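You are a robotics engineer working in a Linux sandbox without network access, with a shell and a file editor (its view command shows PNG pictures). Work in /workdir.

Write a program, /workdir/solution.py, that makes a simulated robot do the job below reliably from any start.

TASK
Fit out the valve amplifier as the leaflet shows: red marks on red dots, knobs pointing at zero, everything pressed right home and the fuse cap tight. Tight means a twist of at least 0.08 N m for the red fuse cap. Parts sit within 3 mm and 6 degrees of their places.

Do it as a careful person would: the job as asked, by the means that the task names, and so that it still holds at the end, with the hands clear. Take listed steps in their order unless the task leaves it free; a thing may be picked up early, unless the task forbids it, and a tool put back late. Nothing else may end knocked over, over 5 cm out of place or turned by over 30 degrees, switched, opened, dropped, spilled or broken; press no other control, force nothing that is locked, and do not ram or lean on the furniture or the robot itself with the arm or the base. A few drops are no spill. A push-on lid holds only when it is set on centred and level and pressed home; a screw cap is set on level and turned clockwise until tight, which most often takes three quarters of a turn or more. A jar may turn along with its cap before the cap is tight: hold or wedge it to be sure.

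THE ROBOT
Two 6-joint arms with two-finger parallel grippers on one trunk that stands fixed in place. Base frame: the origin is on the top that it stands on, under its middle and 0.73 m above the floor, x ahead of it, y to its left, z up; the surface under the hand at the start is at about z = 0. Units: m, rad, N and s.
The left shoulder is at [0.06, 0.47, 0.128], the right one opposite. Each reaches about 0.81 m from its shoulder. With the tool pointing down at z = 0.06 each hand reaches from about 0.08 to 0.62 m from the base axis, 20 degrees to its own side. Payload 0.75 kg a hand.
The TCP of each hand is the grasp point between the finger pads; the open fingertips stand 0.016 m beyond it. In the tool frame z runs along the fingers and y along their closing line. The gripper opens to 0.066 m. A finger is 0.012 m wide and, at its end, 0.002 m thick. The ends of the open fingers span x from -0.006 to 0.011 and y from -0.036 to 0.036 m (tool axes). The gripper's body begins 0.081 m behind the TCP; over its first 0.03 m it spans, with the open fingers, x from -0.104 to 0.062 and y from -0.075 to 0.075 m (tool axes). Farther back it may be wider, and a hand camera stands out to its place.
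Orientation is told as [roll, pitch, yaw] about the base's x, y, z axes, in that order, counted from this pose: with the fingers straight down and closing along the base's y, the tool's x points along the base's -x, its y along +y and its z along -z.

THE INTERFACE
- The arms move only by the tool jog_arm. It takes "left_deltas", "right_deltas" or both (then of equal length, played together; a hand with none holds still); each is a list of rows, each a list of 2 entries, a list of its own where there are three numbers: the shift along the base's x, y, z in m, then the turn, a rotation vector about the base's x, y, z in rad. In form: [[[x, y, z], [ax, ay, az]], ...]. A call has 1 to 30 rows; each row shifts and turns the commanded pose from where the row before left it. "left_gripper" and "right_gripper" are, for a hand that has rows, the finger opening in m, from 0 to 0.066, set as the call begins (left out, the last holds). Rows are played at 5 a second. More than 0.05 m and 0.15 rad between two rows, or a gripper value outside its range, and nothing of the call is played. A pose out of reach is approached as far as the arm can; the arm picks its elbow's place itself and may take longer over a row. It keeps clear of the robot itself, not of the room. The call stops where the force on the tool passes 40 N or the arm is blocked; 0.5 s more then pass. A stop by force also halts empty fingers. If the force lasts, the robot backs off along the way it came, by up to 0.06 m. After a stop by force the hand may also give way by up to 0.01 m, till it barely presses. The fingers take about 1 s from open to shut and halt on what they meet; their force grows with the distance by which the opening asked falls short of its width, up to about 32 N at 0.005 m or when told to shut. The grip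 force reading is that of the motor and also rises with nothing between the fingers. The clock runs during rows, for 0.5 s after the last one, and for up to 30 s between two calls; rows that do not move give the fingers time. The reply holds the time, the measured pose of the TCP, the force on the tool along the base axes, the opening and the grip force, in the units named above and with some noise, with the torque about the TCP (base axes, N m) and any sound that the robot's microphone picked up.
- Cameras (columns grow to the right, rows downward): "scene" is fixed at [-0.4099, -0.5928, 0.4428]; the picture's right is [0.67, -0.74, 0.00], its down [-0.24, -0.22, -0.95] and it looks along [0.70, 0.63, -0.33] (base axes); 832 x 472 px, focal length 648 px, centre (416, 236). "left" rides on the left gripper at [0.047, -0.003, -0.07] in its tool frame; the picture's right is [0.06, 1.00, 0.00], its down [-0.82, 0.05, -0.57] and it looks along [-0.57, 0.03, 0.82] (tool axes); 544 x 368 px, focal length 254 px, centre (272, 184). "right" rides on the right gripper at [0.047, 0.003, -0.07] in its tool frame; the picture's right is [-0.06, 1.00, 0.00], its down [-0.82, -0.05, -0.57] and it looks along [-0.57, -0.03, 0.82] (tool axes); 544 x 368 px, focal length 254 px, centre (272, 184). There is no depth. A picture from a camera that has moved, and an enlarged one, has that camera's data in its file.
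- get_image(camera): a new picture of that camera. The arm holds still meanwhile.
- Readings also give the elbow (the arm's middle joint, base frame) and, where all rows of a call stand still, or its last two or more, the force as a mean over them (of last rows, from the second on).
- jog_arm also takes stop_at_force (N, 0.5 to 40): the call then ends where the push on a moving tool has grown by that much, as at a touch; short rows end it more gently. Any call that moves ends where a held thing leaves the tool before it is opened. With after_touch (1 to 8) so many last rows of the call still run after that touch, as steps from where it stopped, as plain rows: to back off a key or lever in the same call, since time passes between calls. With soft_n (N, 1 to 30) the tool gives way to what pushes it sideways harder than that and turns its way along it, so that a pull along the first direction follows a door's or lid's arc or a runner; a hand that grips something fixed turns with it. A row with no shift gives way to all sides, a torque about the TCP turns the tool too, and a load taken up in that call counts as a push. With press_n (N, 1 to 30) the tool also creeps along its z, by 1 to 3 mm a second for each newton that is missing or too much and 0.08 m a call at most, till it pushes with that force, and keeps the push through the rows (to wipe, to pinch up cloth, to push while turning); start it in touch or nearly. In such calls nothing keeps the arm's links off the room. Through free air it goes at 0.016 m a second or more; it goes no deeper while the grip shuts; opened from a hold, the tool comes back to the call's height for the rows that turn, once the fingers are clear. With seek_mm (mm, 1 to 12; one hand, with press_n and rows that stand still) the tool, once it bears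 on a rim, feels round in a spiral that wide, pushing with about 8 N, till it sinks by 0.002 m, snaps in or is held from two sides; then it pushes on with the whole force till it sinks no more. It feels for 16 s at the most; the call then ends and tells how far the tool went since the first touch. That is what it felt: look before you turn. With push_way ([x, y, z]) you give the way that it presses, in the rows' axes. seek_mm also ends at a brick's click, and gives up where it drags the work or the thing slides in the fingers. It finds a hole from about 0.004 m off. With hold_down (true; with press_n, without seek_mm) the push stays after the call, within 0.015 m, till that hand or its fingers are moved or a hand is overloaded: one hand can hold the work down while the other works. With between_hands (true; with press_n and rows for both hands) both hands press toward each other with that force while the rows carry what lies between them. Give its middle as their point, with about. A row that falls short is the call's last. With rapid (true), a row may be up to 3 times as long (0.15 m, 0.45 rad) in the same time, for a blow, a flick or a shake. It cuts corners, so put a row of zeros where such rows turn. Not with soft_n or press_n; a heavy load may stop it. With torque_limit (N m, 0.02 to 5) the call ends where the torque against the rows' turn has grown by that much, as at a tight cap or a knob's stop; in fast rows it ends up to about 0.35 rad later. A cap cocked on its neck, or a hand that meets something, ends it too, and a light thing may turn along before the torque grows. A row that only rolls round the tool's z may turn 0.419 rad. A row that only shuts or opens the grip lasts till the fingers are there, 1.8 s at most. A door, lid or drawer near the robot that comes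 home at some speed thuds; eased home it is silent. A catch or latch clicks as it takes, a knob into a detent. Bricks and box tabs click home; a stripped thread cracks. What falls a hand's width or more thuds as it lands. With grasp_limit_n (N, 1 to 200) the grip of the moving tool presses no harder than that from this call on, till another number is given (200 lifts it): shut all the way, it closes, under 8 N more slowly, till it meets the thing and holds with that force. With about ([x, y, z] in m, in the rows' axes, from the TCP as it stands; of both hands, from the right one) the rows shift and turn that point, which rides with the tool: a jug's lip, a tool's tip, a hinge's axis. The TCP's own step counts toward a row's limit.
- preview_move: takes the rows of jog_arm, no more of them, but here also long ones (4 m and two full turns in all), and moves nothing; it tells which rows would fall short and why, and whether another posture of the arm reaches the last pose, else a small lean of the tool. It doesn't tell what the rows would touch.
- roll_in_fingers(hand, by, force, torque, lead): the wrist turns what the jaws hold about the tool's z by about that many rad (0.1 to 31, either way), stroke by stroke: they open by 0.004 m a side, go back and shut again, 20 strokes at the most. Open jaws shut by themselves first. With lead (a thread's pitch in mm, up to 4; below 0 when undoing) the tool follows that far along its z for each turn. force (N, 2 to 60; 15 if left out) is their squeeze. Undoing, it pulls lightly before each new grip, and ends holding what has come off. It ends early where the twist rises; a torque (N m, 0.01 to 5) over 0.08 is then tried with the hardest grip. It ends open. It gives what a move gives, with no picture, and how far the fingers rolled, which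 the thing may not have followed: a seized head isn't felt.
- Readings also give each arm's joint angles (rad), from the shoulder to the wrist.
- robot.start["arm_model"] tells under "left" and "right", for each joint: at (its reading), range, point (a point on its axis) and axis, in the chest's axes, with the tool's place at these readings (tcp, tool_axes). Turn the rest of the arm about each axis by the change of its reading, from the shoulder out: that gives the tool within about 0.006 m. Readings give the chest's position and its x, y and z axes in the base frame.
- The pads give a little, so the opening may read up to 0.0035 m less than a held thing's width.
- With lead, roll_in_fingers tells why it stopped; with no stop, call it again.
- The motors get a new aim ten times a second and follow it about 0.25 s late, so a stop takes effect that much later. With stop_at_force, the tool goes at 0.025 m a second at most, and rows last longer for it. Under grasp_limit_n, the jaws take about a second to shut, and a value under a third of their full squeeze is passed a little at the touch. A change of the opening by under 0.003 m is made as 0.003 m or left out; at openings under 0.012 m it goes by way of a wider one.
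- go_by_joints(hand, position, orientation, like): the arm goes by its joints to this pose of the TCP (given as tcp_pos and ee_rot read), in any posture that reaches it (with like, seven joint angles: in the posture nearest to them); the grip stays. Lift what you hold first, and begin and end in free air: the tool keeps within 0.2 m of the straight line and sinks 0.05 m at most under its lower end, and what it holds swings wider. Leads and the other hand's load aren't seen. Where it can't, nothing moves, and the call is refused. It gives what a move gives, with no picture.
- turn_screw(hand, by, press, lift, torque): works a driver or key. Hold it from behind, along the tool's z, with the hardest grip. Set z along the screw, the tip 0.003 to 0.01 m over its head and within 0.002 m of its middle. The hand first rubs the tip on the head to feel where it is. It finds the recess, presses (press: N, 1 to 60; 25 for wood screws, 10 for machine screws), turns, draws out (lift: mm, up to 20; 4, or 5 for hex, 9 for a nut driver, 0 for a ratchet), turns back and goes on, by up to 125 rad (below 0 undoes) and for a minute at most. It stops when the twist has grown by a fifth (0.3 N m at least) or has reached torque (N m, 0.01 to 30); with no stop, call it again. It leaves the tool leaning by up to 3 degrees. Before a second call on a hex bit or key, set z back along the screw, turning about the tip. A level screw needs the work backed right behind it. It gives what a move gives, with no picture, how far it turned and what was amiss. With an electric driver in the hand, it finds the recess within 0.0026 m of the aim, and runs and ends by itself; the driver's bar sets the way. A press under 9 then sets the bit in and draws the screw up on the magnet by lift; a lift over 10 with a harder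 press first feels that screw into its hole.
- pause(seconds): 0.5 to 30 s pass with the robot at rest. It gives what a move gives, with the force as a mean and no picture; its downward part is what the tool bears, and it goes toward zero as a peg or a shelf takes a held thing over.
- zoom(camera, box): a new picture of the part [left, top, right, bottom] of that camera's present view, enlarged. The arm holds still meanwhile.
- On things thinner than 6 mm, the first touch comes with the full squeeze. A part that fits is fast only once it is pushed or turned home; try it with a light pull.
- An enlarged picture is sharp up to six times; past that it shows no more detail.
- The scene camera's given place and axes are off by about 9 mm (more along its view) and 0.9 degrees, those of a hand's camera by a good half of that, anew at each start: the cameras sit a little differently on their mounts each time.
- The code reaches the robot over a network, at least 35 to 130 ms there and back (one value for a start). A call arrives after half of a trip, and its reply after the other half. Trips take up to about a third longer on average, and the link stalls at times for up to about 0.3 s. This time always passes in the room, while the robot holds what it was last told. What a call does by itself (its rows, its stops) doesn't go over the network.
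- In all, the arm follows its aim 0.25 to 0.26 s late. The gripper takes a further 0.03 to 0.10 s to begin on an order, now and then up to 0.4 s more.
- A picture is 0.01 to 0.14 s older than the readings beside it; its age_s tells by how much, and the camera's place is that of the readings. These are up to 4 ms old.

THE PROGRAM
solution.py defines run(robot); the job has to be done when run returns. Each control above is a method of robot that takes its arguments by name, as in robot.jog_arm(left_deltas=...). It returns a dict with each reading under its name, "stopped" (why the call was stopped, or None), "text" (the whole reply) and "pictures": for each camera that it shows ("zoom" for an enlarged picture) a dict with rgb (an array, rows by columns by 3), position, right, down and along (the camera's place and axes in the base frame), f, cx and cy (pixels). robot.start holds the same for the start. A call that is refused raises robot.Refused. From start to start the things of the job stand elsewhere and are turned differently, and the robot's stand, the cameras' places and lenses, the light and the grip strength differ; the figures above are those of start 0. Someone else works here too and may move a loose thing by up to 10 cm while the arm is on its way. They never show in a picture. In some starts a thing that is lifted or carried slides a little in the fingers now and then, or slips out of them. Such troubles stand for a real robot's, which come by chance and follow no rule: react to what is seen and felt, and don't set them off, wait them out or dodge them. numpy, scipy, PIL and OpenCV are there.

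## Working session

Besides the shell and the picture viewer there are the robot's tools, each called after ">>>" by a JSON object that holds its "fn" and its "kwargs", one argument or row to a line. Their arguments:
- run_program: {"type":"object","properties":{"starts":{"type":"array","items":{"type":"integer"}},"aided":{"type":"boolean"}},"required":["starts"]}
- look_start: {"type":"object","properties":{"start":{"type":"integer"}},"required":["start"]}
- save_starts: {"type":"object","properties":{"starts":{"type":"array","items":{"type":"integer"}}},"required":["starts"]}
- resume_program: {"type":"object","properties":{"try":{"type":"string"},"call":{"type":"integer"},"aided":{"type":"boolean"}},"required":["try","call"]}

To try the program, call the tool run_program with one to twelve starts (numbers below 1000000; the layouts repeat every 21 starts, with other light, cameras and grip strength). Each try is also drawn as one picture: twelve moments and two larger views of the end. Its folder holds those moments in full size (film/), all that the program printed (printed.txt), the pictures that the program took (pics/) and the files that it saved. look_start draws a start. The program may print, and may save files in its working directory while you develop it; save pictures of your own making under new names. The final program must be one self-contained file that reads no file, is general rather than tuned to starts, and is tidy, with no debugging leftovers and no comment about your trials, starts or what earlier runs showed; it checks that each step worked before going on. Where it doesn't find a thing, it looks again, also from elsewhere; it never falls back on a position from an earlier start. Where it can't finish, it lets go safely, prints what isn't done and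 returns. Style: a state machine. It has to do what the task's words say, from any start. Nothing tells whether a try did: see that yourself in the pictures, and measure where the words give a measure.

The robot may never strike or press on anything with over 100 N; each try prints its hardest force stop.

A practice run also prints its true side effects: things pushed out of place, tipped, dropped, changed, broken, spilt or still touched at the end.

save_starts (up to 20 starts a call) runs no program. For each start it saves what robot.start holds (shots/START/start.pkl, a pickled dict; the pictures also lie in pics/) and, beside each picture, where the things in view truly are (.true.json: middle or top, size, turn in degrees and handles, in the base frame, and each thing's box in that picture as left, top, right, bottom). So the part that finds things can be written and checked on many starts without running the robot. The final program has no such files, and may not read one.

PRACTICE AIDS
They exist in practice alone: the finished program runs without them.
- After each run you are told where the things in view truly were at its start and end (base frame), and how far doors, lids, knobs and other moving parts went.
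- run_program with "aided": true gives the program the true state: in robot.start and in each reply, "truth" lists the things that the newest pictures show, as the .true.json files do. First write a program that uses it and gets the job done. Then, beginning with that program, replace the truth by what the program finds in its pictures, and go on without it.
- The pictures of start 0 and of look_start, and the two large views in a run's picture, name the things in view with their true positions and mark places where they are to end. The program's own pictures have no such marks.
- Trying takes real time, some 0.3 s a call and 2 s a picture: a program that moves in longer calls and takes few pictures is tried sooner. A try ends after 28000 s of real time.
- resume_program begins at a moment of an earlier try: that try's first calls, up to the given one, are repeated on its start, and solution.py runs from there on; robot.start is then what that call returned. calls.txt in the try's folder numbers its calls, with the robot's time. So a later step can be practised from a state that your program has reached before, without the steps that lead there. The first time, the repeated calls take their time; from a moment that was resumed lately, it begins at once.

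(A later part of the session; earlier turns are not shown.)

```bash
cd /workdir && cat src/80_handling.py src/84_inserting.py
```

```text
# ------------------------------------------------------------------------------------------------
# Looking closely, taking and setting down
# ------------------------------------------------------------------------------------------------

def close_look(arm, thing, margin):
    """A picture enlarged round a thing."""
    return arm.look(moved(thing.pose, thing.kind.balls[:, :3]), margin)


def go_and_look(cell, thing, tilts, liking=None):
    """Looks at a thing from close by, with the nearer camera if it can; liking rates the directions to look from."""
    distance = max(0.2, 2.0 * length(np.ptp(thing.kind.shape.corners, axis=0)))
    points = moved(thing.pose, thing.kind.balls[:, :3])
    points = points[points[:, 2] > floor_under(thing)][::max(1, len(points) // 12)]
    nearer = cell.nearest(thing.middle)
    for arm, shares in ((nearer, (1, 1.3)), (nearer, (0.7, 1.7)), (cell.other(nearer), (0.7, 1, 1.3, 1.7))):
        joints, far, tilt, azimuth = vantages(arm, thing.middle, distance * np.array(shares), DEG * np.array(tilts))
        if len(joints):
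            costs = 0.12 * travel(arm.joints, joints) + far - 2 * cell.sees(arm, joints, points, thing).mean(1)
            costs += tilt if liking is None else -liking(-pointing(azimuth, tilt, 0)[:, :3, 2])
            cell.park(cell.other(arm))
            with suppress(NoWay):
                cell.go_to_best(arm, joints, costs)
                return close_look(arm, thing, 0.03)
    raise Setback(f"no camera can get at the {thing.kind.name}")


def locate(cell, thing):
    """Finds the thing's pose from close by, and tells it from its look-alike; returns the view."""
    tilts = (5, 20, 35, 50) if floor_under(thing) < 0 else (25, 35) if thing.kind is FUSE else (45, 55)
    view = go_and_look(cell, thing, tilts)
    radius = min(0.012 + thing.kind.size / 6, 0.028)
    if thing.kind is FUSE:
        fit = fit_in_block(view, thing) if floor_under(thing) > 0 else find_near([view], FUSE, thing.middle, radius, FUSE.stances[1:])
    else:
        fit = find_near([view], thing.kind, thing.middle, radius)
    for other in cell.loose(LOOK_ALIKES.get(thing.kind))[:1]:
        rival = find_near([view], other.kind, thing.middle, radius)
        trace("rival", score=rival.score)
        if rival.score > max(fit.score + 0.03, GOOD_FIT):
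            thing.kind, other.kind, fit = other.kind, thing.kind, rival
    trace("locate", view=view, thing=thing, fit=fit)
    if fit.score < GOOD_FIT:
        raise cell.refute(thing)
    change = inverse(thing.pose) @ fit.pose
    thing.turn_known &= bool(length(place(change, thing.kind.shape.middle) - thing.kind.shape.middle) < 7 * MM and lean(change) < 0.15)
    thing.pose = fit.pose @ turn("z", -heading(change) * (thing.turn_known and bool(thing.kind.shape.marks)))
    return view


def find_mark(cell, thing, view):
    """Finds how a part is turned about its axis, from as many sides as it takes.

    If the mark does not show, it is taken to be on the side that was seen least, unless the part
    lies just as it was laid down, with the mark out of sight.
    """
    shape, turns = thing.kind.shape, circle(36)
    facing = place(thing.pose @ turn("z", turns), [0, -1, 0]) - place(thing.pose)
    unseen = np.ones(len(facing))
    for attempt in range(4):
        if attempt:
            view = go_and_look(cell, thing, (20, 35, 50, 60),
                               lambda ways: 4 * (ways @ facing.T > 0.45) @ unseen / unseen.sum())
        body = fit_resting([view], thing, WIDE_REACHES[:3], 4 * MM)
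        turned = Thing(thing.kind, best_turn([view], shape, body.pose, floor_under(thing)))
        fit = fit_resting([view], turned, (2 * MM, 1.2 * MM), marks=True)
        trace("mark", view=view, thing=thing, fit=fit)
        if mark_shown(view, fit, shape):
            thing.pose, thing.turn_known = fit.pose, True
            return
        unseen *= 1 - 0.9 * np.clip(2 * facing @ unit(place(view.pose) - thing.middle), 0, 1)
        if thing.turn_known and facing[0, 2] < -0.5:
            return
    thing.turn_known &= bool(unseen[0] > 0.3 and not upright(thing.pose))
    if not thing.turn_known:
        thing.pose = thing.pose @ turn("z", turns[unseen.argmax()])


def way_in(tool):
    """Tool poses on the way from the stand-off to the given one."""
    return tool @ shift(-UP * np.linspace(STAND_OFF, 0, 5)[:, None])


def last_look(arm, thing):
    """The pose of a thing as the hand that is about to take it sees it."""
    view = close_look(arm, thing, 0.012)
    in_fuse_block = thing.kind is FUSE and floor_under(thing) > 0
    fit = fit_in_block(view, thing) if in_fuse_block else fit_resting([view], thing, WIDE_REACHES[:3], 4 * MM)
    trace("last look", view=view, thing=thing, fit=fit)
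    if fit.score < GOOD_FIT:
        raise Setback(f"the {thing.kind.name} does not show before the fingers")
    return fit.pose


def take(cell, arm, thing, grip):
    """Takes hold of a thing at rest, after a last look from just before it, and lifts it."""
    cell.park(cell.other(arm))
    for _ in range(3):
        stand_off = way_in(thing.pose @ grip.pose)[:1]
        cell.go(arm, arm.reach(stand_off)[0], cell.free_gap(arm, thing, stand_off, grip.gap, WIDE_OPEN))
        expected, thing.pose = thing.pose, last_look(arm, thing)
        if length(place(thing.pose) - place(expected)) < 6 * MM:
            break
    target = thing.pose @ grip.pose
    onward, gap = target[:3, 2], cell.free_gap(arm, thing, way_in(target), grip.gap, grip.width + 0.024)
    arm.set_gap(gap)
    arm.line(shift(-onward * 0.03) @ target)
    arm.settle(shift(-onward * 0.03) @ target, onward, tolerance=(gap - grip.width) / 6, tries=2)
    arm.line(target, 0.15)
    arm.settle(target, onward, tolerance=1.2 * MM, tries=2)
    arm.set_gap(0.0)
    trace("closed", arm=arm, thing=thing, grip=grip, target=target, gap=gap)
    if not grip.width - 6 * MM < arm.opening < grip.width + 3 * MM:
        arm.set_gap(gap)
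        raise Setback(f"the fingers did not close on the {thing.kind.name}")
    arm.held, arm.grip = thing, replace(grip, pose=inverse(thing.pose) @ arm.tool)
    arm.back_off(UP)
    update_hold(arm)


def update_hold(arm):
    """Finds with the hand's own camera how the part sits in the fingers; returns whether it has stayed."""
    thing = arm.carried()
    if arm.has_lost_hold():
        raise Setback(f"the {thing.kind.name} slipped out of the fingers")
    view = close_look(arm, thing, 0.01)
    fit = fit_held([view], thing, arm.grip, (2.5 * MM, 1.5 * MM, MM), slack=0.1)
    slid = fit_held([view], thing, arm.grip, WIDE_REACHES)
    trace("slid", score=slid.score, kept=fit.score)
    if slid.score > fit.score + 0.08:
        fit = slid
    if fit.score < PLAIN_FIT:
        wide = arm.look()
        swung = search_held(wide, thing, arm.grip)
        stayed = fit_held([wide], Thing(thing.kind, fit.pose), arm.grip, (1.5 * MM, MM), slack=0.1)
        trace("swung", view=wide, thing=thing, fit=swung, stayed=stayed.score)
        if swung.score > stayed.score + 0.12:
            fit = swung
    trace("held", view=view, thing=thing, fit=fit, arm=arm)
    if fit.score < GOOD_FIT:
        return True
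    arm.grip.pose = inverse(fit.pose) @ arm.tool
    corners = thing.kind.shape.corners
    return length(moved(fit.pose, corners) - moved(thing.pose, corners)).max() < 8 * MM


def check_hold(arm):
    if not update_hold(arm):
        raise Slid(f"the {arm.held.kind.name} has slid in the fingers")


def let_go(cell, arm):
    """Opens the fingers and draws them back."""
    thing, arm.held = arm.carried(), None
    arm.set_gap(cell.free_gap(arm, thing, arm.tool[None], arm.grip.gap, arm.grip.width + 0.02))
    arm.back_off(-arm.tool[:3, 2])


def correct_for_block(cell, arm, rest):
    """The rest in the valve block as the hand that holds a part over it sees it."""
    block, = cell.loose(VALVE_BLOCK)
    view = close_look(arm, block, 0.01).without([body for thing in cell.things if thing.kind in PLUG_INS for body in thing.bodies])
    fit = fit_resting([view], block, WIDE_REACHES[:3], 4 * MM)
    trace("block", view=view, thing=block, fit=fit)
    if fit.amount.sum() < 0.12:
        return rest
    if fit.score < GOOD_FIT:
        raise Missing(VALVE_BLOCK)
    change, block.pose = flattened(fit.pose) @ inverse(flattened(block.pose)), fit.pose
    return change @ rest


def set_down(cell, arm, rest):
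    """Sets the held part down in a resting pose; one that stops on the rim of a block's hole feels for it."""
    thing = arm.held
    in_block = thing.kind in PLUG_INS and upright(rest) and np.isclose(rest[2, 3], BLOCK_TOP)
    spare = 5 * MM if in_block else 9 * MM
    rest = rest @ shift(-PINS_MIDDLE * in_block)
    cell.park(cell.other(arm))
    cell.go(arm, arm.reach(shift(UP * STAND_OFF) @ rest @ arm.grip.pose))
    check_hold(arm)
    if in_block:
        rest = correct_for_block(cell, arm, rest)
    feet = moved(inverse(arm.grip.pose), thing.kind.tips if upright(rest) else [thing.kind.shape.middle])
    above = shift(UP * (in_block * thing.kind.depth + spare)) @ rest @ arm.grip.pose
    arm.line(above, 0.15)
    arm.settle(above, -UP, feet)
    trace("above rest", arm=arm, thing=thing, rest=rest)

    def lower():
        distance = arm.carried().pose[2, 3] - rest[2, 3] + spare
        return arm.push(-UP, distance, feet.mean(0), lambda _: 4.0) - spare

    height = lower()
    if in_block and height > spare:
        arm.seek(-UP, 5)
        height = lower()
    if height > spare or in_block and height < 0.7 * MM - spare:
        arm.back_off(UP)
        raise Missing(VALVE_BLOCK) if in_block else Setback(f"the {thing.kind.name} met something on its way down")
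    let_go(cell, arm)
    thing.pose = shift(np.append(place(thing.pose)[:2] - place(rest)[:2], 0)) @ rest
# ------------------------------------------------------------------------------------------------
# Fitting a part to the chassis. One hand holds it, and both cameras see it with the chassis.
# ------------------------------------------------------------------------------------------------

HOVER = 4 * MM
# How far an arm's readings may be off, and a view that is placed by the chassis's marks.
ARM_ERROR, VIEW_ERROR = 2 * MM, 0.4 * MM
RIM_FORCE, LIGHT_PULL = 12.0, 10.0
# A part is past the rim when no more than this share of its way is left.
PAST_RIM = 0.75
# Where to aim each time that a part has stopped on the rim: a valve is turned, the rest step aside.
TWISTS = turn("z", DEG * np.array([0, 0, 4, -4, 8, -8]))
SIDESTEPS = shift(1.4 * MM * np.array([[0, 0, 0], [0, 0, 0], [1, 0, 0], [-1, 0, 0], [0, 1, 0], [0, -1, 0]]))


class Insertion:
    """The chassis has one pose that suits the holding arm, with what is left of its errors, and one as it is watched."""

    def __init__(self, cell, arm, home):
        self.cell, self.arm, self.home = cell, arm, home
        self.watcher, self.thing, self.kind = cell.other(arm), arm.held, arm.held.kind
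        self.chassis = self.watched = cell.chassis
        self.nudges = TWISTS if self.kind in PLUG_INS else SIDESTEPS
        self.near_spots = SPOT_PLACES[np.argsort(length(SPOT_PLACES - place(home)))[:30]]
        self.snaps = cell.link.snaps
        self.tries = self.looks = self.seatings = self.presses = 0
        self.easy_twists = []

    @property
    def snapped(self):
        return self.cell.link.snaps > self.snaps

    @property
    def down(self):
        return -self.chassis[:3, 2]

    @property
    def floor(self):
        """The height below which the part is hidden in the chassis."""
        return place(self.chassis @ self.home)[2] + (self.kind.depth if self.kind is FUSE else -MM)

    @property
    def feet(self):
        """The part's lowest points in the tool's frame."""
        return moved(inverse(self.arm.grip.pose), self.kind.tips)

    @property
    def reckoned(self):
        """The held part's pose in the frame of its home, by the arm's readings."""
        return inverse(self.chassis @ self.home) @ self.arm.carried().pose

    @property
    def height(self):
        return self.reckoned[2, 3]

    @property
    def at_its_place(self):
        """Whether the part is still held, and so low over its place that it may have caught there."""
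        return (self.arm.held is self.thing and self.height < self.kind.depth + HOVER
                and length(place(self.reckoned)[:2]) < 0.015)

    def tool_at(self, height):
        return self.chassis @ shift(UP * height) @ self.home @ self.nudges[self.tries] @ self.arm.grip.pose

    def miss(self, pose):
        """How far aside the tips are, for a pose in the frame of the home."""
        return length((moved(pose, self.kind.tips) - self.kind.tips)[:, :2]).max()

    # Looking

    def watch(self):
        """Brings the other camera to where it sees the part's place, clear of the holding hand's way.

        It looks from another side than the holding hand's camera does.
        """
        cell, arm = self.cell, self.arm
        tools = np.array([self.tool_at(self.kind.depth), self.tool_at(0), self.tool_at(0) @ shift(-UP * STAND_OFF)])
        stops = [arm_solids(arm, joints) for joints in (*arm.solve(tools, -0.2), arm.joints) if np.isfinite(joints[0])]
        home = self.chassis @ self.home
        points = moved(home, self.kind.balls[:, :3] * [1, 1, 0] + UP * (self.kind.depth + HOVER))
        points = np.unique(points.round(3), axis=0)
        joints, far, tilt, azimuth = vantages(self.watcher, place(home, UP * 0.02), [0.2, 0.25, 0.31, 0.38, 0.45],
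                                              DEG * np.array([35, 45, 55, 65]), circle(24), circle(8))
        part = cell.sees(self.watcher, joints, points, self.thing, stops[0]).mean(1)
        marks = cell.sees(self.watcher, joints, moved(self.chassis, self.near_spots + UP * 2 * MM), more=stops[0]).mean(1)
        front = np.cos(azimuth - heading(home) - np.pi / 2) * (self.kind in PLUG_INS)
        sight = unit(place(home) - place(tools[0], CAMERA_ON_TOOL))
        alike = np.maximum(pointing(azimuth, tilt, 0)[:, :3, 2] @ sight - 0.65, 0)
        costs = 3 * far + 1.5 * np.abs(tilt - 55 * DEG) + 5 * alike - 3 * part - marks - 0.3 * front
        costs += 12 * np.maximum(0.4 - marks, 0)
        cell.go_to_best(self.watcher, joints, costs + 0.05 * travel(self.watcher.joints, joints), sum(stops, []))

    def picture(self, arm):
        """A view of the part and its place, and the same with all parts left out."""
        points = np.vstack([moved(self.chassis, [*self.near_spots, place(self.home)]), moved(self.thing.pose, self.kind.balls[:, :3])])
        view = arm.look(points, 0.008)
        if arm is self.watcher:
            fingers = finger_corners(self.arm.tool, self.arm.opening)
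            ranges = [length(corners[:4].mean(0) - place(view.pose)) for corners in fingers]
            view.blot([corners for corners, far in zip(fingers, ranges) if far < min(ranges) + 0.7 * self.arm.opening])
        return view, view.without([body for thing in {self.thing, *self.cell.fitted} for body in thing.bodies])

    def chassis_in(self, view, expected):
        """The chassis as a view shows it, or None."""
        chassis, seen = track_chassis(view, expected, CALIBRATED, (5 * MM, 3 * MM, 2 * MM, MM))
        trace("marks", count=len(seen))
        marked = len(seen) >= 7
        if self.kind in (FUSE, CAP):
            holder = (chassis if marked else expected) @ shift([*FUSE_HOLDER, PLATE])
            fit = find_holder(view, holder, 3 * MM if marked else 8 * MM)
            trace("holder", view=view, fit=fit, thing=Thing(Kind("holder", HOLDER_SHAPE, [], [], ()), holder))
            if fit.score >= (FAIR_FIT if marked else PLAIN_FIT):
                return fit.pose @ shift([*-FUSE_HOLDER, -PLATE])
        return chassis if marked else None

    def look(self):
        """Finds the chassis anew.

        Returns the holding hand's view; the other's, if that shows the chassis, placed to suit the
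        holding arm; and by how much that may be misplaced.
        """
        (own, own_bare), (side, side_bare) = self.picture(self.arm), self.picture(self.watcher)
        chassis, watched = self.chassis_in(own_bare, self.chassis), self.chassis_in(side_bare, self.watched)
        if chassis is None and watched is None:
            raise Setback("the chassis is not where it was")
        self.cell.set_chassis(watched if chassis is None else chassis)
        play = np.zeros((3, 3))
        if chassis is None:
            chassis = watched @ inverse(self.watched) @ self.chassis
            across = np.eye(3) - along(place(self.thing.pose) - place(side.pose))
            change, sight = glimpse_chassis(own_bare, chassis)
            trace("glimpse", shift=sight is not None and (change / MM).round(1))
            chassis = shift(change) @ chassis
            play = ARM_ERROR * across if sight is None else ARM_ERROR * along(sight) + VIEW_ERROR * across
        self.chassis = chassis
        if watched is None:
            return own, [], play
        self.watched = watched
        return own, [side.taken_from(chassis @ inverse(watched) @ side.pose)], play

    def measure(self, widely=False):
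        """Finds the held part and the chassis anew; returns the part's pose in the frame of its home."""
        if self.arm.has_lost_hold():
            raise Setback(f"the {self.kind.name} slipped out of the fingers")
        self.arm.carried()
        own, sides, play = self.look()
        # The holding arm creeps between the pictures.
        sides = [view.taken_from(own.tool @ inverse(self.arm.tool) @ view.pose) for view in sides]
        self.thing.pose = own.tool @ inverse(self.arm.grip.pose)
        fit = fit_held([own, *sides], self.thing, self.arm.grip, WIDE_REACHES[not widely:], floor=self.floor, play=play,
                       starts=likely_errors(self.kind)[:None if widely else 1])
        trace("measure", views=[own, *(view.taken_from(shift(fit.drift) @ view.pose) for view in sides)], thing=self.thing, fit=fit, error=inverse(shift(fit.drift) @ self.chassis @ self.home) @ fit.pose, arm=self.arm, chassis=shift(fit.drift) @ self.chassis)
        if fit.score < 0.8 * GOOD_FIT:
            raise Setback(f"the {self.kind.name} does not show where the fingers should hold it")
        self.arm.grip.pose, self.chassis = inverse(fit.pose) @ own.tool, shift(fit.drift) @ self.chassis
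        return self.reckoned

    def inspect(self):
        """The pose of the released part in the frame of its home, or None if it does not show there."""
        own, sides, play = self.look()
        home, views = self.chassis @ self.home, sides if play.any() else [own, *sides]
        aside = 1.5 * MM if len(views) > 1 else 0.4 * MM
        doubt = [aside, aside, 5 * MM, 0.02, 0.02, 0.1 if self.kind.shape.marks else 0.005]
        fit = best_fit(fit_outlines(views, self.kind.shape.pieces, home, home, doubt, (3 * MM, 1.5 * MM, MM), self.floor,
                                    shift(UP * height) @ home) for height in np.arange(0, self.kind.depth, 4 * MM))
        trace("inspect", views=views, thing=self.thing, fit=fit, error=inverse(home) @ fit.pose, chassis=self.chassis)
        return inverse(home) @ fit.pose if fit.score >= 0.8 * GOOD_FIT else None

    # Moving

    def arrive(self):
        """Brings the part high over its place, then down to where it is seen well."""
        cell, arm = self.cell, self.arm
        cell.park(self.watcher)
        low = self.kind.depth + self.kind.headroom
        hovers = np.array([self.tool_at(height) for height in np.linspace(low, max(low, 0.11), 9)])
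        joints = arm.solve(hovers, 0.02)
        steady = np.cumprod(np.abs(np.diff(joints, axis=0)).max(1) < 0.25).sum()
        cell.go(arm, arm.reach(hovers[steady]))
        check_hold(arm)
        self.watch()
        self.look()
        arm.line(self.tool_at(low), 0.2)
        self.measure(widely=True)
        arm.line(self.tool_at(low - 5 * MM), 0.15)

    def align(self):
        """Brings the part's tips just over its place."""
        height = self.kind.depth + HOVER
        for attempt in range(4):
            self.arm.line(self.tool_at(height), 0.12)
            self.arm.settle(self.tool_at(height), self.down, self.feet)
            error = inverse(self.nudges[self.tries]) @ self.measure(widely=attempt == 0)
            if self.miss(error) < MM and lean(error) < 1.5 * DEG and abs(heading(error)) < 1.5 * DEG:
                return
        if self.miss(error) > 2.2 * MM or lean(error) > 4 * DEG:
            raise Setback(f"the {self.kind.name} does not come to rest over its place")

    def push(self):
        """Pushes the part down, gently as long as it may be on the rim; returns whether it is past the rim."""
        def past_rim(left):
            return left + self.kind.stop < PAST_RIM * self.kind.depth

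        return past_rim(self.arm.push(self.down, self.height - self.kind.stop, self.feet.mean(0),
                                      lambda left: min(self.kind.push, np.inf if past_rim(left) else RIM_FORCE)))

    def press(self):
        """Pushes the part in, feeling for the way if it stops on the rim; returns whether it went in."""
        if not self.push() and not self.snapped and self.kind is not FUSE:
            sunk = self.arm.seek(self.down, 3)
            if sunk > (1 - PAST_RIM) * self.kind.depth and not self.snapped:
                self.push()
        deep = self.kind.depth + 2 * MM if self.kind is CAP else PAST_RIM * self.kind.depth
        if self.snapped or self.height > deep:
            return self.snapped
        if self.kind in (FUSE, CAP):
            # The fingers hide what the holder does not, so the look can only tell that the chassis has stayed.
            self.look()
        else:
            self.measure(widely=True)
        return self.height < deep and self.miss(self.reckoned) < 3.5 * MM and lean(self.reckoned) < 10 * DEG

    def draw_out(self):
        """Draws the part up with a light pull; returns False if it holds fast."""
        way_out = max(self.kind.depth - self.height, 0) + HOVER
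        if self.arm.push(-self.down, way_out, self.feet.mean(0), lambda _: LIGHT_PULL) > HOVER / 2:
            return False
        self.arm.back_off(-self.down, 2 * HOVER)
        return True

    def try_anew(self):
        self.tries = (self.tries + 1) % len(self.nudges)
        if self.tries == 0:
            raise Setback(f"the {self.kind.name} does not go into its place")
        check_hold(self.arm)
        self.measure(widely=True)

    def press_home(self, height):
        """Presses with the fingertips on the top of the released part, which stands that high."""
        cell, home, presses = self.cell, self.chassis @ self.home, presses_for(self.kind)
        costs = np.array([hold_costs(cell, arm, self.thing, home[None], presses, 0.02, 35 * DEG)[0] + (arm is self.watcher)
                          + 0.3 * travel(arm.joints, np.nan_to_num(arm.solve(home @ [press.pose for press in presses])))
                          for arm in cell.arms])
        if not np.isfinite(costs.min()):
            raise Setback(f"no hand can press on the {self.kind.name}")
        which, index = np.unravel_index(cell.varied(costs).argmin(), costs.shape)
        arm, press = cell.arms[which], presses[index]
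        cell.park(cell.other(arm))
        cell.go(arm, arm.reach(shift(UP * (height + 0.02)) @ home @ press.pose), press.gap)
        above = shift(UP * (height + HOVER)) @ home @ press.pose
        arm.line(above, 0.12)
        arm.settle(above, self.down, FINGERTIP)
        arm.push(self.down, height + HOVER + 5 * MM, FINGERTIP.mean(0), lambda _: MOST_FORCE)
        arm.back_off(UP)
        arm.set_gap(WIDE_OPEN)
        self.presses += 1
```

```bash
cd /workdir && cat src/86_screwing.py src/90_job.py
```

```text
# ------------------------------------------------------------------------------------------------
# Screwing the fuse cap tight: strokes of the wrist round it
# ------------------------------------------------------------------------------------------------

TIGHT_TWIST = 0.08
MOST_TURN = 8 * np.pi
CAP_GAP, CAP_ON_RIM, OVER_CAP = 0.032, 4.3 * MM, 0.04
TWIST_ROW, TWIST_ROWS, SINK_PER_ROW = 0.12, 3, 0.1 * MM


def longest_stroke(cell, arm, cap):
    """The joints for a long clockwise stroke round the cap, with the fingers leaning as little as can be."""
    hold, best = CAP.holds[0], []
    for tilt in DEG * np.array([0, 6, -6, 12, -12, 18, -18, 25, -25]):
        tools = (cap.pose @ shift(UP * (hold.height + 2) * MM) @ pointing(np.arange(4 * np.pi, 0, -TWIST_ROW), tilt, 0)
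                 @ shift(-UP * hold.back * MM))
        joints, over = arm.solve(tools, 0.025), arm.solve(shift(UP * OVER_CAP) @ tools)
        free = (arm_clearance(arm, np.nan_to_num(joints), cell.furniture(cap), CAP_GAP) > MM) & np.isfinite(joints + over)[:, 0]
        joined = free[1:] & free[:-1] & (np.abs(np.diff(joints, axis=0)).max(1) < 2 * TWIST_ROW)
        best = max([best, *np.split(joints, np.flatnonzero(~joined) + 1)], key=len)
        if len(best) * TWIST_ROW > 1.8:
            break
    return best


def come_to_cap(cell, cap, height):
    """Puts the fingers round the cap, which stands that high over its home; returns the arm and its stroke."""
    arm = max(cell.arms, key=lambda arm: len(longest_stroke(cell, arm, cap)))
    cell.park(cell.other(arm))
    for looked in (False, True):
        path = longest_stroke(cell, arm, cap)
        if len(path) <= 2 * TWIST_ROWS:
            raise Setback("no hand can get at the fuse cap")
        if not looked:
            cell.go(arm, arm.reach(shift(UP * OVER_CAP) @ tool_pose(arm.side, path[0])), CAP_GAP + 0.012)
            cap.pose = shift(-UP * height) @ last_look(arm, Thing(CAP, shift(UP * height) @ cap.pose))
    arm.line(tool_pose(arm.side, path[0]), 0.15)
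    return arm, path


def grip_cap(arm, tool):
    arm.settle(tool, -UP)
    arm.set_gap(0.0)
    if abs(arm.opening - CAP.holds[0].width * MM) > 4 * MM:
        raise Setback("the fuse cap is not between the fingers")


def seat_cap(cell, cap, height):
    """Takes the cap that has stopped on the holder's rim, and feels with it for the way down."""
    arm, path = come_to_cap(cell, cap, height)
    grip_cap(arm, shift(UP * (height - 3 * MM)) @ tool_pose(arm.side, path[0]))
    arm.seek(-UP, 5)
    arm.set_gap(CAP_GAP)
    arm.back_off(UP)


def read_twist(arm):
    """The twist against a clockwise turn, the wrist's friction included; the mean of some readings."""
    twists = [-arm.reading("moment") @ arm.tool[:3, 2]]
    for _ in range(2):
        arm.link.call("pause", seconds=0.5)
        twists.append(-arm.reading("moment") @ arm.tool[:3, 2])
    return np.mean(twists)


def stroke(arm, path, easy):
    """Turns the gripped cap along the joint path; returns the rows played, and whether it came tight.

    easy collects the twists of the free turning. The stroke also ends where the hand is pushed aside.
    """
    leads, planned = arm.leads_for(path), place(tool_pose(arm.side, path))
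    planned += place(arm.tool) - planned[0]
    aims = shift(-np.outer(np.arange(len(path)), UP * SINK_PER_ROW)) @ arm.aim_for(path, leads)
    for played in range(TWIST_ROWS, len(path), TWIST_ROWS):
        reply = arm.jog(arm.rows_through(aims[played - TWIST_ROWS:played + 1]))
        twist, miss = read_twist(arm), place(arm.tool) - planned[played]
        tight = len(easy) > 1 and twist > np.median(easy) + TIGHT_TWIST
        trace("twist", roll=played * TWIST_ROW, twist=twist, aside=length(miss[:2]) / MM, sunk=-miss[2] / MM, resists=tight)
        if tight or reply["stopped"] or length(miss[:2]) > 4 * MM:
            break
        easy.append(twist)
    arm.lead = leads[played]
    arm.jog([[(UP * max(played * SINK_PER_ROW + miss[2], 0)).tolist(), STILL_ROW[1]]])
    return played, tight


def screw_tight(cell, cap, height, easy):
    """Screws on the cap that stands on its holder, till it is tight at once under a new grip as well."""
    arm, path = come_to_cap(cell, cap, height)
    was_tight, total = False, 0
    while total * TWIST_ROW < MOST_TURN:
        grip_cap(arm, tool_pose(arm.side, path[0]))
        played, tight = stroke(arm, path, easy)
        arm.set_gap(CAP_GAP)
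        if was_tight and tight and played <= 2 * TWIST_ROWS:
            return arm.back_off(UP)
        arm.follow(path[played::-1])
        was_tight, total = tight, total + played
    raise Setback("the fuse cap does not come tight")
# ------------------------------------------------------------------------------------------------
# The job as a state machine. Each state does one thing, checks it, and names the next state.
# ------------------------------------------------------------------------------------------------

SETBACKS_PER_STEP = 14
SEATED = 1.5 * MM
# A picture that makes no sense can also fail in the arithmetic.
FAULTS = Setback, ValueError, IndexError, TypeError, ArithmeticError, cv2.error


class State(Enum):
    CALIBRATE = auto()
    FIND_CHASSIS = auto()
    SURVEY = auto()
    CHOOSE = auto()
    LOCATE = auto()
    TAKE = auto()
    CARRY = auto()
    SET_DOWN = auto()
    ALIGN = auto()
    PRESS = auto()
    RELEASE = auto()
    SEAT = auto()
    SCREW = auto()
    CHECK = auto()
    PRESS_HOME = auto()
    RECOVER = auto()
    FINISH = auto()
    END = auto()


class Job:
    """Setbacks and set-downs are counted for each step, fumbles and lowerings since a part was last taken."""

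    def __init__(self, robot):
        self.cell = Cell(robot)
        self.steps = list(STEPS)
        self.state = State.CALIBRATE
        self.calibrated = self.surveyed = False
        self.setbacks = self.set_downs = self.fumbles = self.lowerings = 0
        self.thing = self.plan = self.insertion = self.error = None

    def run(self):
        while self.state is not State.END:
            trace("state", job=self)
            try:
                self.state = getattr(self, self.state.name.lower())()
            except FAULTS as setback:
                self.note(setback)
                self.state = State.CHOOSE if isinstance(setback, Slid) else State.RECOVER
                if self.setbacks > SETBACKS_PER_STEP:
                    self.state = State.FINISH

    def note(self, setback):
        print(f"{self.state.name}: {setback}")
        trace("setback", setback=setback, job=self)
        self.setbacks += 1
        self.fumbles += not isinstance(setback, Slid)
        self.cell.unrest = min(0.4 * self.setbacks, 1.6)
        self.surveyed &= not isinstance(setback, Missing)

    # Getting to know the cell

    def calibrate(self):
        self.cell.calibrate()
        self.calibrated = True
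        return State.SURVEY

    def find_chassis(self):
        cell = self.cell
        arm = cell.other(cell.holder) if cell.holder else cell.nearest(place(cell.chassis))
        cell.park(cell.other(arm))
        cell.find_chassis(arm, CALIBRATED)
        return State.CHOOSE

    def survey(self):
        self.cell.survey()
        kinds = [thing.kind for thing in self.cell.things]
        wanted = [step.kind for step in STEPS] + [VALVE_BLOCK, FUSE_BLOCK, LEAFLET]
        lacking = [kind for kind in wanted if kinds.count(kind) < wanted.count(kind)]
        if lacking and self.setbacks < 2:
            raise Missing(lacking[0])
        self.surveyed, self.fumbles = True, 0
        return State.CHOOSE

    # Getting a part to its place

    def choose(self):
        cell = self.cell
        if not self.steps:
            return State.FINISH
        if self.insertion and self.thing.home is not None:
            self.insertion.chassis = self.insertion.watched = cell.chassis
            self.insertion.watch()
            return State.CHECK
        if self.fumbles >= 3 and not cell.holder and self.thing in cell.loose(self.steps[0].kind):
            raise cell.refute(self.thing)
        if not self.surveyed:
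            return State.SURVEY
        if cell.holder:
            self.plan = Plan(cell, self.thing, self.steps[0])
            return State.CARRY if self.fumbles < 3 else State.SET_DOWN
        things = cell.loose(self.steps[0].kind)
        if not things:
            raise Missing(self.steps[0].kind)
        self.thing = things[cell.varied(np.array([0.2 * lean(thing.pose) for thing in things])).argmin()]
        return State.LOCATE

    def locate(self):
        cell, thing = self.cell, self.thing
        blocks = cell.loose(VALVE_BLOCK) if thing.kind in PLUG_INS and not upright(thing.pose) else []
        for target in [*blocks, thing]:
            view = locate(cell, target)
        if thing.kind is not self.steps[0].kind:
            return State.CHOOSE
        if thing.kind.shape.marks:
            find_mark(cell, thing, view)
        else:
            thing.turn_known = True
        if upright(thing.pose) and not thing.turn_known:
            raise Setback(f"the mark of the {thing.kind.name} does not show")
        return State.TAKE

    def take(self):
        self.plan = Plan(self.cell, self.thing, self.steps[0])
        arm, grip = self.plan.choose_grip()
        take(self.cell, arm, self.thing, grip)
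        self.fumbles = self.lowerings = 0
        return State.CARRY

    def carry(self):
        home = self.plan.choose_home(self.cell.holder)
        if home is None:
            return State.SET_DOWN
        self.insertion = Insertion(self.cell, self.cell.holder, home)
        self.insertion.arrive()
        return State.ALIGN

    def set_down(self):
        arm = self.cell.holder
        self.lowerings += 1
        set_down(self.cell, arm, self.plan.choose_rest(arm, in_the_open=self.lowerings > 3))
        self.fumbles = 0
        self.set_downs += 1
        if self.set_downs > 4:
            raise Setback(f"the {self.thing.kind.name} has been set down again and again")
        return State.CHOOSE

    # Fitting it

    def align(self):
        self.insertion.align()
        return State.PRESS

    def press(self):
        if self.insertion.press() or not self.insertion.draw_out():
            return State.RELEASE
        self.insertion.try_anew()
        return State.ALIGN

    def release(self):
        self.thing.home = self.insertion.home
        let_go(self.cell, self.insertion.arm)
        self.cell.set_chassis(self.cell.chassis)
        return State.CHECK

    def seat(self):
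        self.insertion.seatings += 1
        seat_cap(self.cell, self.thing, self.error[2, 3])
        self.insertion.watch()
        return State.CHECK

    def screw(self):
        screw_tight(self.cell, self.thing, max(self.error[2, 3], 0), self.insertion.easy_twists)
        self.insertion.presses += 1
        self.insertion.watch()
        return State.CHECK

    def check(self):
        insertion, kind = self.insertion, self.thing.kind
        self.error = error = insertion.inspect()
        insertion.looks += 1
        if error is None and not insertion.snapped:
            if insertion.looks >= 3:
                self.insertion = None
                raise self.cell.refute(self.thing)
            raise Setback(f"the {kind.name} does not show in its place")
        if kind is CAP and error[2, 3] > CAP_ON_RIM and insertion.seatings <= self.setbacks:
            return State.SEAT
        if kind is CAP and not insertion.presses:
            return State.SCREW
        seated = error is None or error[2, 3] < SEATED
        if insertion.presses < 2 and not (seated and (insertion.snapped or insertion.presses or kind is FUSE)):
            return State.SCREW if kind is CAP else State.PRESS_HOME
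        if not seated and error[2, 3] > 2 * SEATED:
            print(f"Not done: the {kind.name} stands {error[2, 3] / MM:.0f} mm proud.")
        trace("done", job=self)
        self.steps.pop(0)
        self.thing = self.insertion = None
        self.setbacks = self.set_downs = self.fumbles = self.cell.unrest = 0
        return State.CHOOSE

    def press_home(self):
        self.insertion.press_home(max(self.error[2, 3], 0))
        self.insertion.watch()
        return State.CHECK

    # Setbacks, and the end

    def recover(self):
        """Frees both hands from what they touch, and forgets a part that has slipped out."""
        cell = self.cell
        for arm in cell.arms:
            if arm.has_lost_hold():
                cell.things.remove(arm.held)
                arm.held, self.surveyed = None, False
        if self.insertion and self.insertion.at_its_place and not self.insertion.draw_out():
            return State.RELEASE
        for arm in cell.arms:
            if cell.room(arm) < 0.015:
                if not arm.held and arm.gap < MM:
                    arm.set_gap(arm.opening + 0.012)
                arm.back_off(UP if arm.held else -arm.tool[:3, 2])
        return State.FIND_CHASSIS if self.calibrated else State.CALIBRATE

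    def finish(self):
        cell = self.cell
        for action in [self.free_hands, self.put_away, *(partial(cell.park, arm) for arm in cell.arms)]:
            for _ in range(3):
                try:
                    action()
                    break
                except FAULTS as setback:
                    self.note(setback)
        print("Not done: " + ", ".join(step.kind.name for step in self.steps) if self.steps else "All parts are fitted.")
        return State.END

    def free_hands(self):
        if self.recover() is State.RELEASE:
            self.release()

    def put_away(self):
        """Sets a part that is still held down wherever it can rest."""
        arm = self.cell.holder
        if arm:
            set_down(self.cell, arm, self.plan.choose_rest(arm, in_the_open=True))


def run(robot):
    Job(robot).run()
```

```bash
cd /workdir && cat src/00_head.py src/01_trace.py src/30_arm.py
```

```text
"""Fits out the valve amplifier: valves, capacitor, fuse, fuse cap, knobs and guard.

Units are m, rad, N and s unless a name or a comment says otherwise. A pose is a 4 x 4 matrix.
"""
import copy
import itertools
from contextlib import suppress
from dataclasses import dataclass, field, replace
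from enum import Enum, auto
from functools import cache, cached_property, partial

import cv2
import numpy as np
from scipy.optimize import least_squares, linear_sum_assignment
from scipy.spatial import ConvexHull
from scipy.spatial.transform import Rotation

MM = 0.001
DEG = np.pi / 180
UP = np.array([0.0, 0.0, 1.0])


class Setback(Exception):
    """A step did not work; the message says how that showed."""


class NoWay(Setback):
    """An arm has not moved, since there is no free way to its goal."""


class Slid(Setback):
    """A part is still held, but in another way than was planned for."""


class Missing(Setback):
    """It is not known where a thing is."""

    def __init__(self, kind):
        super().__init__(f"the {kind.name} has to be looked for")
def trace(tag, **values):
    pass
# ------------------------------------------------------------------------------------------------
# One arm with its gripper and camera. The joints are soft and stick, so every move leads the
# motors' aim by the sag and the friction, and exact moves are corrected on the readings.
# ------------------------------------------------------------------------------------------------

WIDE_OPEN = 0.066
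STAND_OFF = 0.06
STICKING = np.array([4.0, 9.0, 7.5, 3.0, 3.5, 5.0]) * 1e-3
COMPLIANCE = np.array([6.5, 5.0, 5.0, 8.0, 10.0, 60.0]) * 1e-3
SAG_PER_LEVER = np.array([[0, 25, 0, 0, 0, 0], [0, 32, 37, 0, 0, 0], [0, 0, 0, 88, 60, 0]]) * 1e-3
ROW_SHIFT, ROW_TURN, ROWS_PER_CALL = 0.046, 0.138, 30
IDLE_FORCE, BEARING_FORCE, MOST_FORCE = 4.0, 17.0, 34.0
STILL_ROW = [[0.0, 0.0, 0.0], [0.0, 0.0, 0.0]]


def camera_pose(picture):
    left, _, right = np.linalg.svd(np.array([picture[key] for key in ("right", "down", "along")]).T)
    pose = shift(picture["position"])
    pose[:3, :3] = left @ right
    return pose


class Link:
    """The robot's controls, with the newest readings and the count of parts heard to snap home."""

    def __init__(self, robot):
        self.robot = robot
        self.readings = robot.start
        self.snaps = 0

    def call(self, control, **arguments):
        try:
            reply = getattr(self.robot, control)(**arguments)
        except self.robot.Refused as refusal:
            raise Setback(f"{control} was refused: {refusal}") from refusal
        if "left_tcp_pos" in reply:
            self.readings = reply
        self.snaps += ("snap" in str(reply.get("heard"))) - ("pop" in str(reply.get("heard")))
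        return reply


class Arm:
    def __init__(self, link, name):
        self.link, self.name, self.side = link, name, SIDES[name]
        self.offsets = np.zeros(6)
        self.lead = np.zeros(6)
        self.gap = WIDE_OPEN
        self.held = self.grip = None
        self.refused = []
        picture = link.robot.start["pictures"][name]
        self.mount = self.given_mount = inverse(self.read_pose()) @ camera_pose(picture)
        self.size = np.array(picture["rgb"].shape[1::-1])
        self.focal = picture["f"]

    # Readings

    def reading(self, key):
        return np.array(self.link.readings[f"{self.name}_{key}"], float)

    def read_pose(self):
        pose = shift(self.reading("tcp_pos"))
        pose[:3, :3] = Rotation.from_euler("xyz", self.reading("ee_rot")).as_matrix()
        return pose @ turn("y", np.pi)

    def read_joints(self):
        """The motors' angles; the tool's pose gives them with more digits than their own reading."""
        rough = self.reading("joint angles")[[0, 1, 3, 4, 5, 6]] * [-self.side, 1, 1, -self.side, 1, -self.side]
        fine = solve_joints(self.side, self.read_pose(), 1 if rough[4] >= 0 else -1)
        return fine if np.all(np.abs(fine - rough) < 0.01) else rough

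    @property
    def joints(self):
        return self.read_joints() + self.offsets

    @property
    def tool(self):
        return tool_pose(self.side, self.joints)

    @property
    def opening(self):
        return float(self.reading("opening"))

    # What it holds

    def carried(self):
        """The held thing, with its pose brought up to date."""
        self.held.pose = self.tool @ inverse(self.grip.pose)
        return self.held

    @property
    def load(self):
        """The held thing as balls in the tool's frame, with some room for it to swing."""
        if self.held is None:
            return None
        centres, radii = placed_balls(inverse(self.grip.pose), self.held.kind.balls)
        return np.column_stack([centres, radii + 0.1 * length(centres)])

    def has_lost_hold(self):
        """Whether the held thing has left the fingers; with a very thin one their opening does not tell."""
        return bool(self.held) and (self.grip.lost or 4 * MM < self.grip.width and self.opening < max(self.grip.width - 0.012, 1.2 * MM))

    # Reach

    def solve(self, tools, margin=0.0):
        """The joints for tool pose(s), NaN where out of reach or within the margin of a limit."""
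        joints = solve_joints(self.side, tools)
        return np.where(self.leeway(joints)[..., None] >= margin, joints, np.nan)

    def leeway(self, joints):
        """How far the joints are from their limits and from postures that the robot has refused."""
        motors = joints - self.offsets
        return np.min([np.minimum(motors - JOINT_LOW, JOINT_HIGH - motors).min(-1),
                       *(length(joints - posture) - 0.15 for posture in self.refused)], 0)

    def within_range(self, joints):
        return np.clip(joints, JOINT_LOW + self.offsets + 0.1, JOINT_HIGH + self.offsets - 0.1)

    # Motion

    def sag(self, joints):
        frames = link_poses(self.side, joints)
        masses = place(frames[2]), place(frames[3]), place(frames[5], UP * HAND / 2)
        return -sum(per_lever * jacobian(self.side, joints, point)[..., 2, :]
                    for per_lever, point in zip(SAG_PER_LEVER, masses))

    def aim_for(self, joints, lead):
        return tool_pose(self.side, joints - self.offsets - self.sag(joints) + lead)

    def leads_for(self, path):
        """By how much the aim has to lead the joints along a path, against their friction."""
        leads = [self.lead]
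        for step in np.diff(path, axis=0):
            leads.append(np.clip(leads[-1] + 4 * step, -STICKING, STICKING))
        return np.array(leads)

    def plan_rows(self, path, pace):
        """Rows that run through the joint path, easing in and out, and the aim's lead at their end."""
        path = np.vstack([self.joints, path])
        steps = np.maximum(1, np.ceil(np.abs(np.diff(path, axis=0)).max(1) / 0.02)).astype(int)
        dense = np.vstack([np.linspace(a, b, n, endpoint=False) for a, b, n in zip(path, path[1:], steps)]
                          + [path[-1]])
        leads = self.leads_for(dense)
        aims = self.aim_for(dense, leads)
        effort = np.maximum(length(np.diff(place(aims), axis=0)) / ROW_SHIFT,
                            length(rotation_vector(aims[1:] @ inverse(aims[:-1]))) / ROW_TURN)
        effort = np.maximum(effort, np.abs(np.diff(dense, axis=0)).max(1) / 0.25)
        progress = np.concatenate([[0], np.cumsum(effort + 1e-9)])
        speeds = np.ones(int(progress[-1] / pace + 2.0))
        speeds[[0, -1]] = 0.5
        marks = np.concatenate([[0], np.cumsum(speeds)]) * progress[-1] / speeds.sum()
        table = np.hstack([dense, leads])
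        samples = np.array([np.interp(marks, progress, column) for column in table.T]).T
        return self.rows_through(self.aim_for(samples[:, :6], samples[:, 6:])), leads[-1]

    @staticmethod
    def rows_through(aims):
        shifts = np.diff(place(aims), axis=0)
        turns = rotation_vector(aims[1:] @ inverse(aims[:-1]))
        return [[a.tolist(), b.tolist()] for a, b in zip(shifts, turns)]

    def jog(self, rows, gap=None, **options):
        if gap is not None:
            self.gap = float(np.clip(gap, 0, WIDE_OPEN))
            options[f"{self.name}_gripper"] = self.gap
        reply = self.link.call("jog_arm", **{f"{self.name}_deltas": rows}, **options)
        if self.held and "left the tool" in str(reply["stopped"]):
            self.grip.lost = True
        return reply

    def can_follow(self, path):
        """Whether the robot's own check lets the whole path through."""
        rows, _ = self.plan_rows(path, 1.0)
        merged = []
        for chunk in np.array_split(np.array(rows), min(len(rows), ROWS_PER_CALL)):
            swing = np.eye(4)
            for vector in chunk[:, 1]:
                swing = motion([0, 0, 0, *vector]) @ swing
            merged.append([chunk[:, 0].sum(0).tolist(), rotation_vector(swing).tolist()])
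        reply = self.link.call("preview_move", **{f"{self.name}_deltas": merged})
        return "fall short" not in reply["text"]

    def play(self, rows, gap=None):
        """Plays rows in free air; a stop or a row that falls short is a setback."""
        for first in range(0, len(rows), ROWS_PER_CALL):
            reply = self.jog(rows[first:first + ROWS_PER_CALL], gap)
            if reply["stopped"] or "out of reach" in reply["text"]:
                self.lead = np.zeros(6)
                raise Setback(f"the {self.name} arm was held up: {reply['stopped'] or 'out of reach'}")

    def follow(self, path, pace=1.0, gap=None):
        rows, self.lead = self.plan_rows(path, pace)
        self.play(rows, gap)

    def reach(self, tools):
        """The joints for tool pose(s) that have to be in reach."""
        joints = self.solve(tools, margin=-0.012)
        if not np.isfinite(joints).all():
            raise Setback(f"the {self.name} arm cannot reach that far")
        return joints

    def line(self, tool, pace=0.25, gap=None):
        """Takes the tool along a straight line."""
        self.follow(self.reach(between(self.tool, tool, 8)[1:]), pace, gap)

    def back_off(self, way, distance=STAND_OFF):
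        """Takes the tool that way, as far as is in reach."""
        joints = self.solve(shift(np.linspace(0, distance, 9)[1:, None] * way) @ self.tool, margin=-0.012)
        path = list(itertools.takewhile(lambda posture: np.isfinite(posture[0]), joints))
        if path:
            self.follow(path, 0.2)

    def rates(self, joints, way):
        """How fast the joints turn (rad/m) while the tool goes that way."""
        return np.linalg.solve(jacobian(self.side, joints, place(tool_pose(self.side, joints))), [*way, 0, 0, 0])

    def lead_along(self, joints, way):
        """The lead that keeps the joints going while the tool goes that way."""
        return STICKING * np.clip(self.rates(joints, way) / 0.3, -1, 1)

    def settle(self, target, onward, points=((0, 0, 0),), tolerance=0.7 * MM, tries=4):
        """Brings points of the tool's frame to where the target pose puts them.

        Each try backs off a little and comes in again the way that the tool is to go on, so the
        joints stick alike each time and the error that was read can be taken off. A tool that bears
        on something stays where it is.
        """
        goal = self.reach(target)
        sweep = np.outer([-2, -2, -0.8, 0.1, 0.7, 1, 1], np.where(self.rates(goal, onward) < 0, -STICKING, STICKING))
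        for _ in range(tries):
            misses = moved(self.tool, points) - moved(target, points)
            if length(misses - 0.6 * np.outer(misses @ onward, onward)).max() < tolerance:
                break
            if -self.reading("wrist_force") @ onward > BEARING_FORCE:
                return self.relax(onward)
            start, aims = self.aim_for(self.joints, self.lead), self.aim_for(goal, sweep)
            self.lead = sweep[-1]
            self.play(self.rows_through(np.concatenate([between(start, aims[0], 3)[:-1], aims])))

    def push(self, way, distance, point, limit):
        """Takes the tool straight along the way; the point, in its frame, is where it may meet something.

        Where it is held up, the aim is led by as much as the soft joints give under a force along
        the way alone, till something snaps home or the force has grown by limit(distance left).
        Returns the distance left.
        """
        target, left = shift(way * distance) @ self.tool, distance
        aim, force, felt, snaps = self.aim_for(self.joints, self.lead), 0.0, [], self.link.snaps
        while left > 0.6 * MM:
            pose = shift(-way * max(left - 2.5 * MM, 0)) @ target
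            goal = self.reach(pose)
            torques = jacobian(self.side, goal, place(pose, point))[:3].T @ way * force
            aim, last = self.aim_for(goal, self.lead_along(goal, way) + COMPLIANCE * torques), aim
            reply = self.jog(self.rows_through(between(last, aim, 3)))
            left, before = (place(target, point) - place(self.tool, point)) @ way, left
            felt.append(-self.reading("wrist_force") @ way)
            trace("push", arm=self, force=force, left=left, miss=numbers(inverse(shift(place(target, point))) @ self.tool @ inverse(target) @ shift(place(target, point))), reply=reply)
            if reply["stopped"]:
                self.lead = np.zeros(6)
                return left
            if before - left < MM:
                most = min(min(*felt[:2], IDLE_FORCE) + limit(left), MOST_FORCE)
                if self.link.snaps > snaps or felt[-1] > most or force > limit(left) + 6:
                    break
                force += 2.5
            elif before - left > 4 * MM:
                force = max(force - 2.5, 0.0)
        self.lead = solve_joints(self.side, aim) - self.read_joints() + self.sag(self.joints)
        self.relax(way)
        return left

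    def relax(self, way):
        """Takes the force off after a push."""
        lead = self.lead_along(self.joints, way) / 2
        self.jog(self.rows_through(between(self.aim_for(self.joints, self.lead), self.aim_for(self.joints, lead), 4)))
        self.lead = lead

    def seek(self, way, reach_mm):
        """Feels round, pushing along the way, till what the hand holds sinks into its hole; returns how far it sank."""
        trace("seek", arm=self, before=True)
        before = place(self.tool)
        self.jog([STILL_ROW] * 3, press_n=10, seek_mm=reach_mm, push_way=way.tolist())
        trace("seek", arm=self, before=False)
        self.lead = np.zeros(6)
        return (place(self.tool) - before) @ way

    def set_gap(self, gap, **options):
        return self.jog([STILL_ROW] * 4, gap, **options)

    # Camera

    def look(self, points=None, margin=0.0):
        """A picture, enlarged round the points if there are any."""
        if points is None:
            return View(self.link.call("get_image", camera=self.name)["pictures"][self.name], self)
        local = moved(inverse(self.tool @ self.mount), points)
        depth = np.maximum(local[:, 2:], 0.02)
        pixels = self.size / 2 + self.focal * local[:, :2] / depth
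        room = self.focal * margin / depth
        low = np.clip((pixels - room).min(0), 0, self.size)
        high = np.clip((pixels + room).max(0), 0, self.size)
        share = np.clip(((high - low) / self.size).max(), 1 / 5, 1)
        if share > 0.9:
            return self.look()
        half = self.size * share / 2
        middle = np.clip((low + high) / 2, half, self.size - half)
        box = np.round([*(middle - half), *(middle + half)]).astype(int).tolist()
        return View(self.link.call("zoom", camera=self.name, box=box)["pictures"]["zoom"], self)
```

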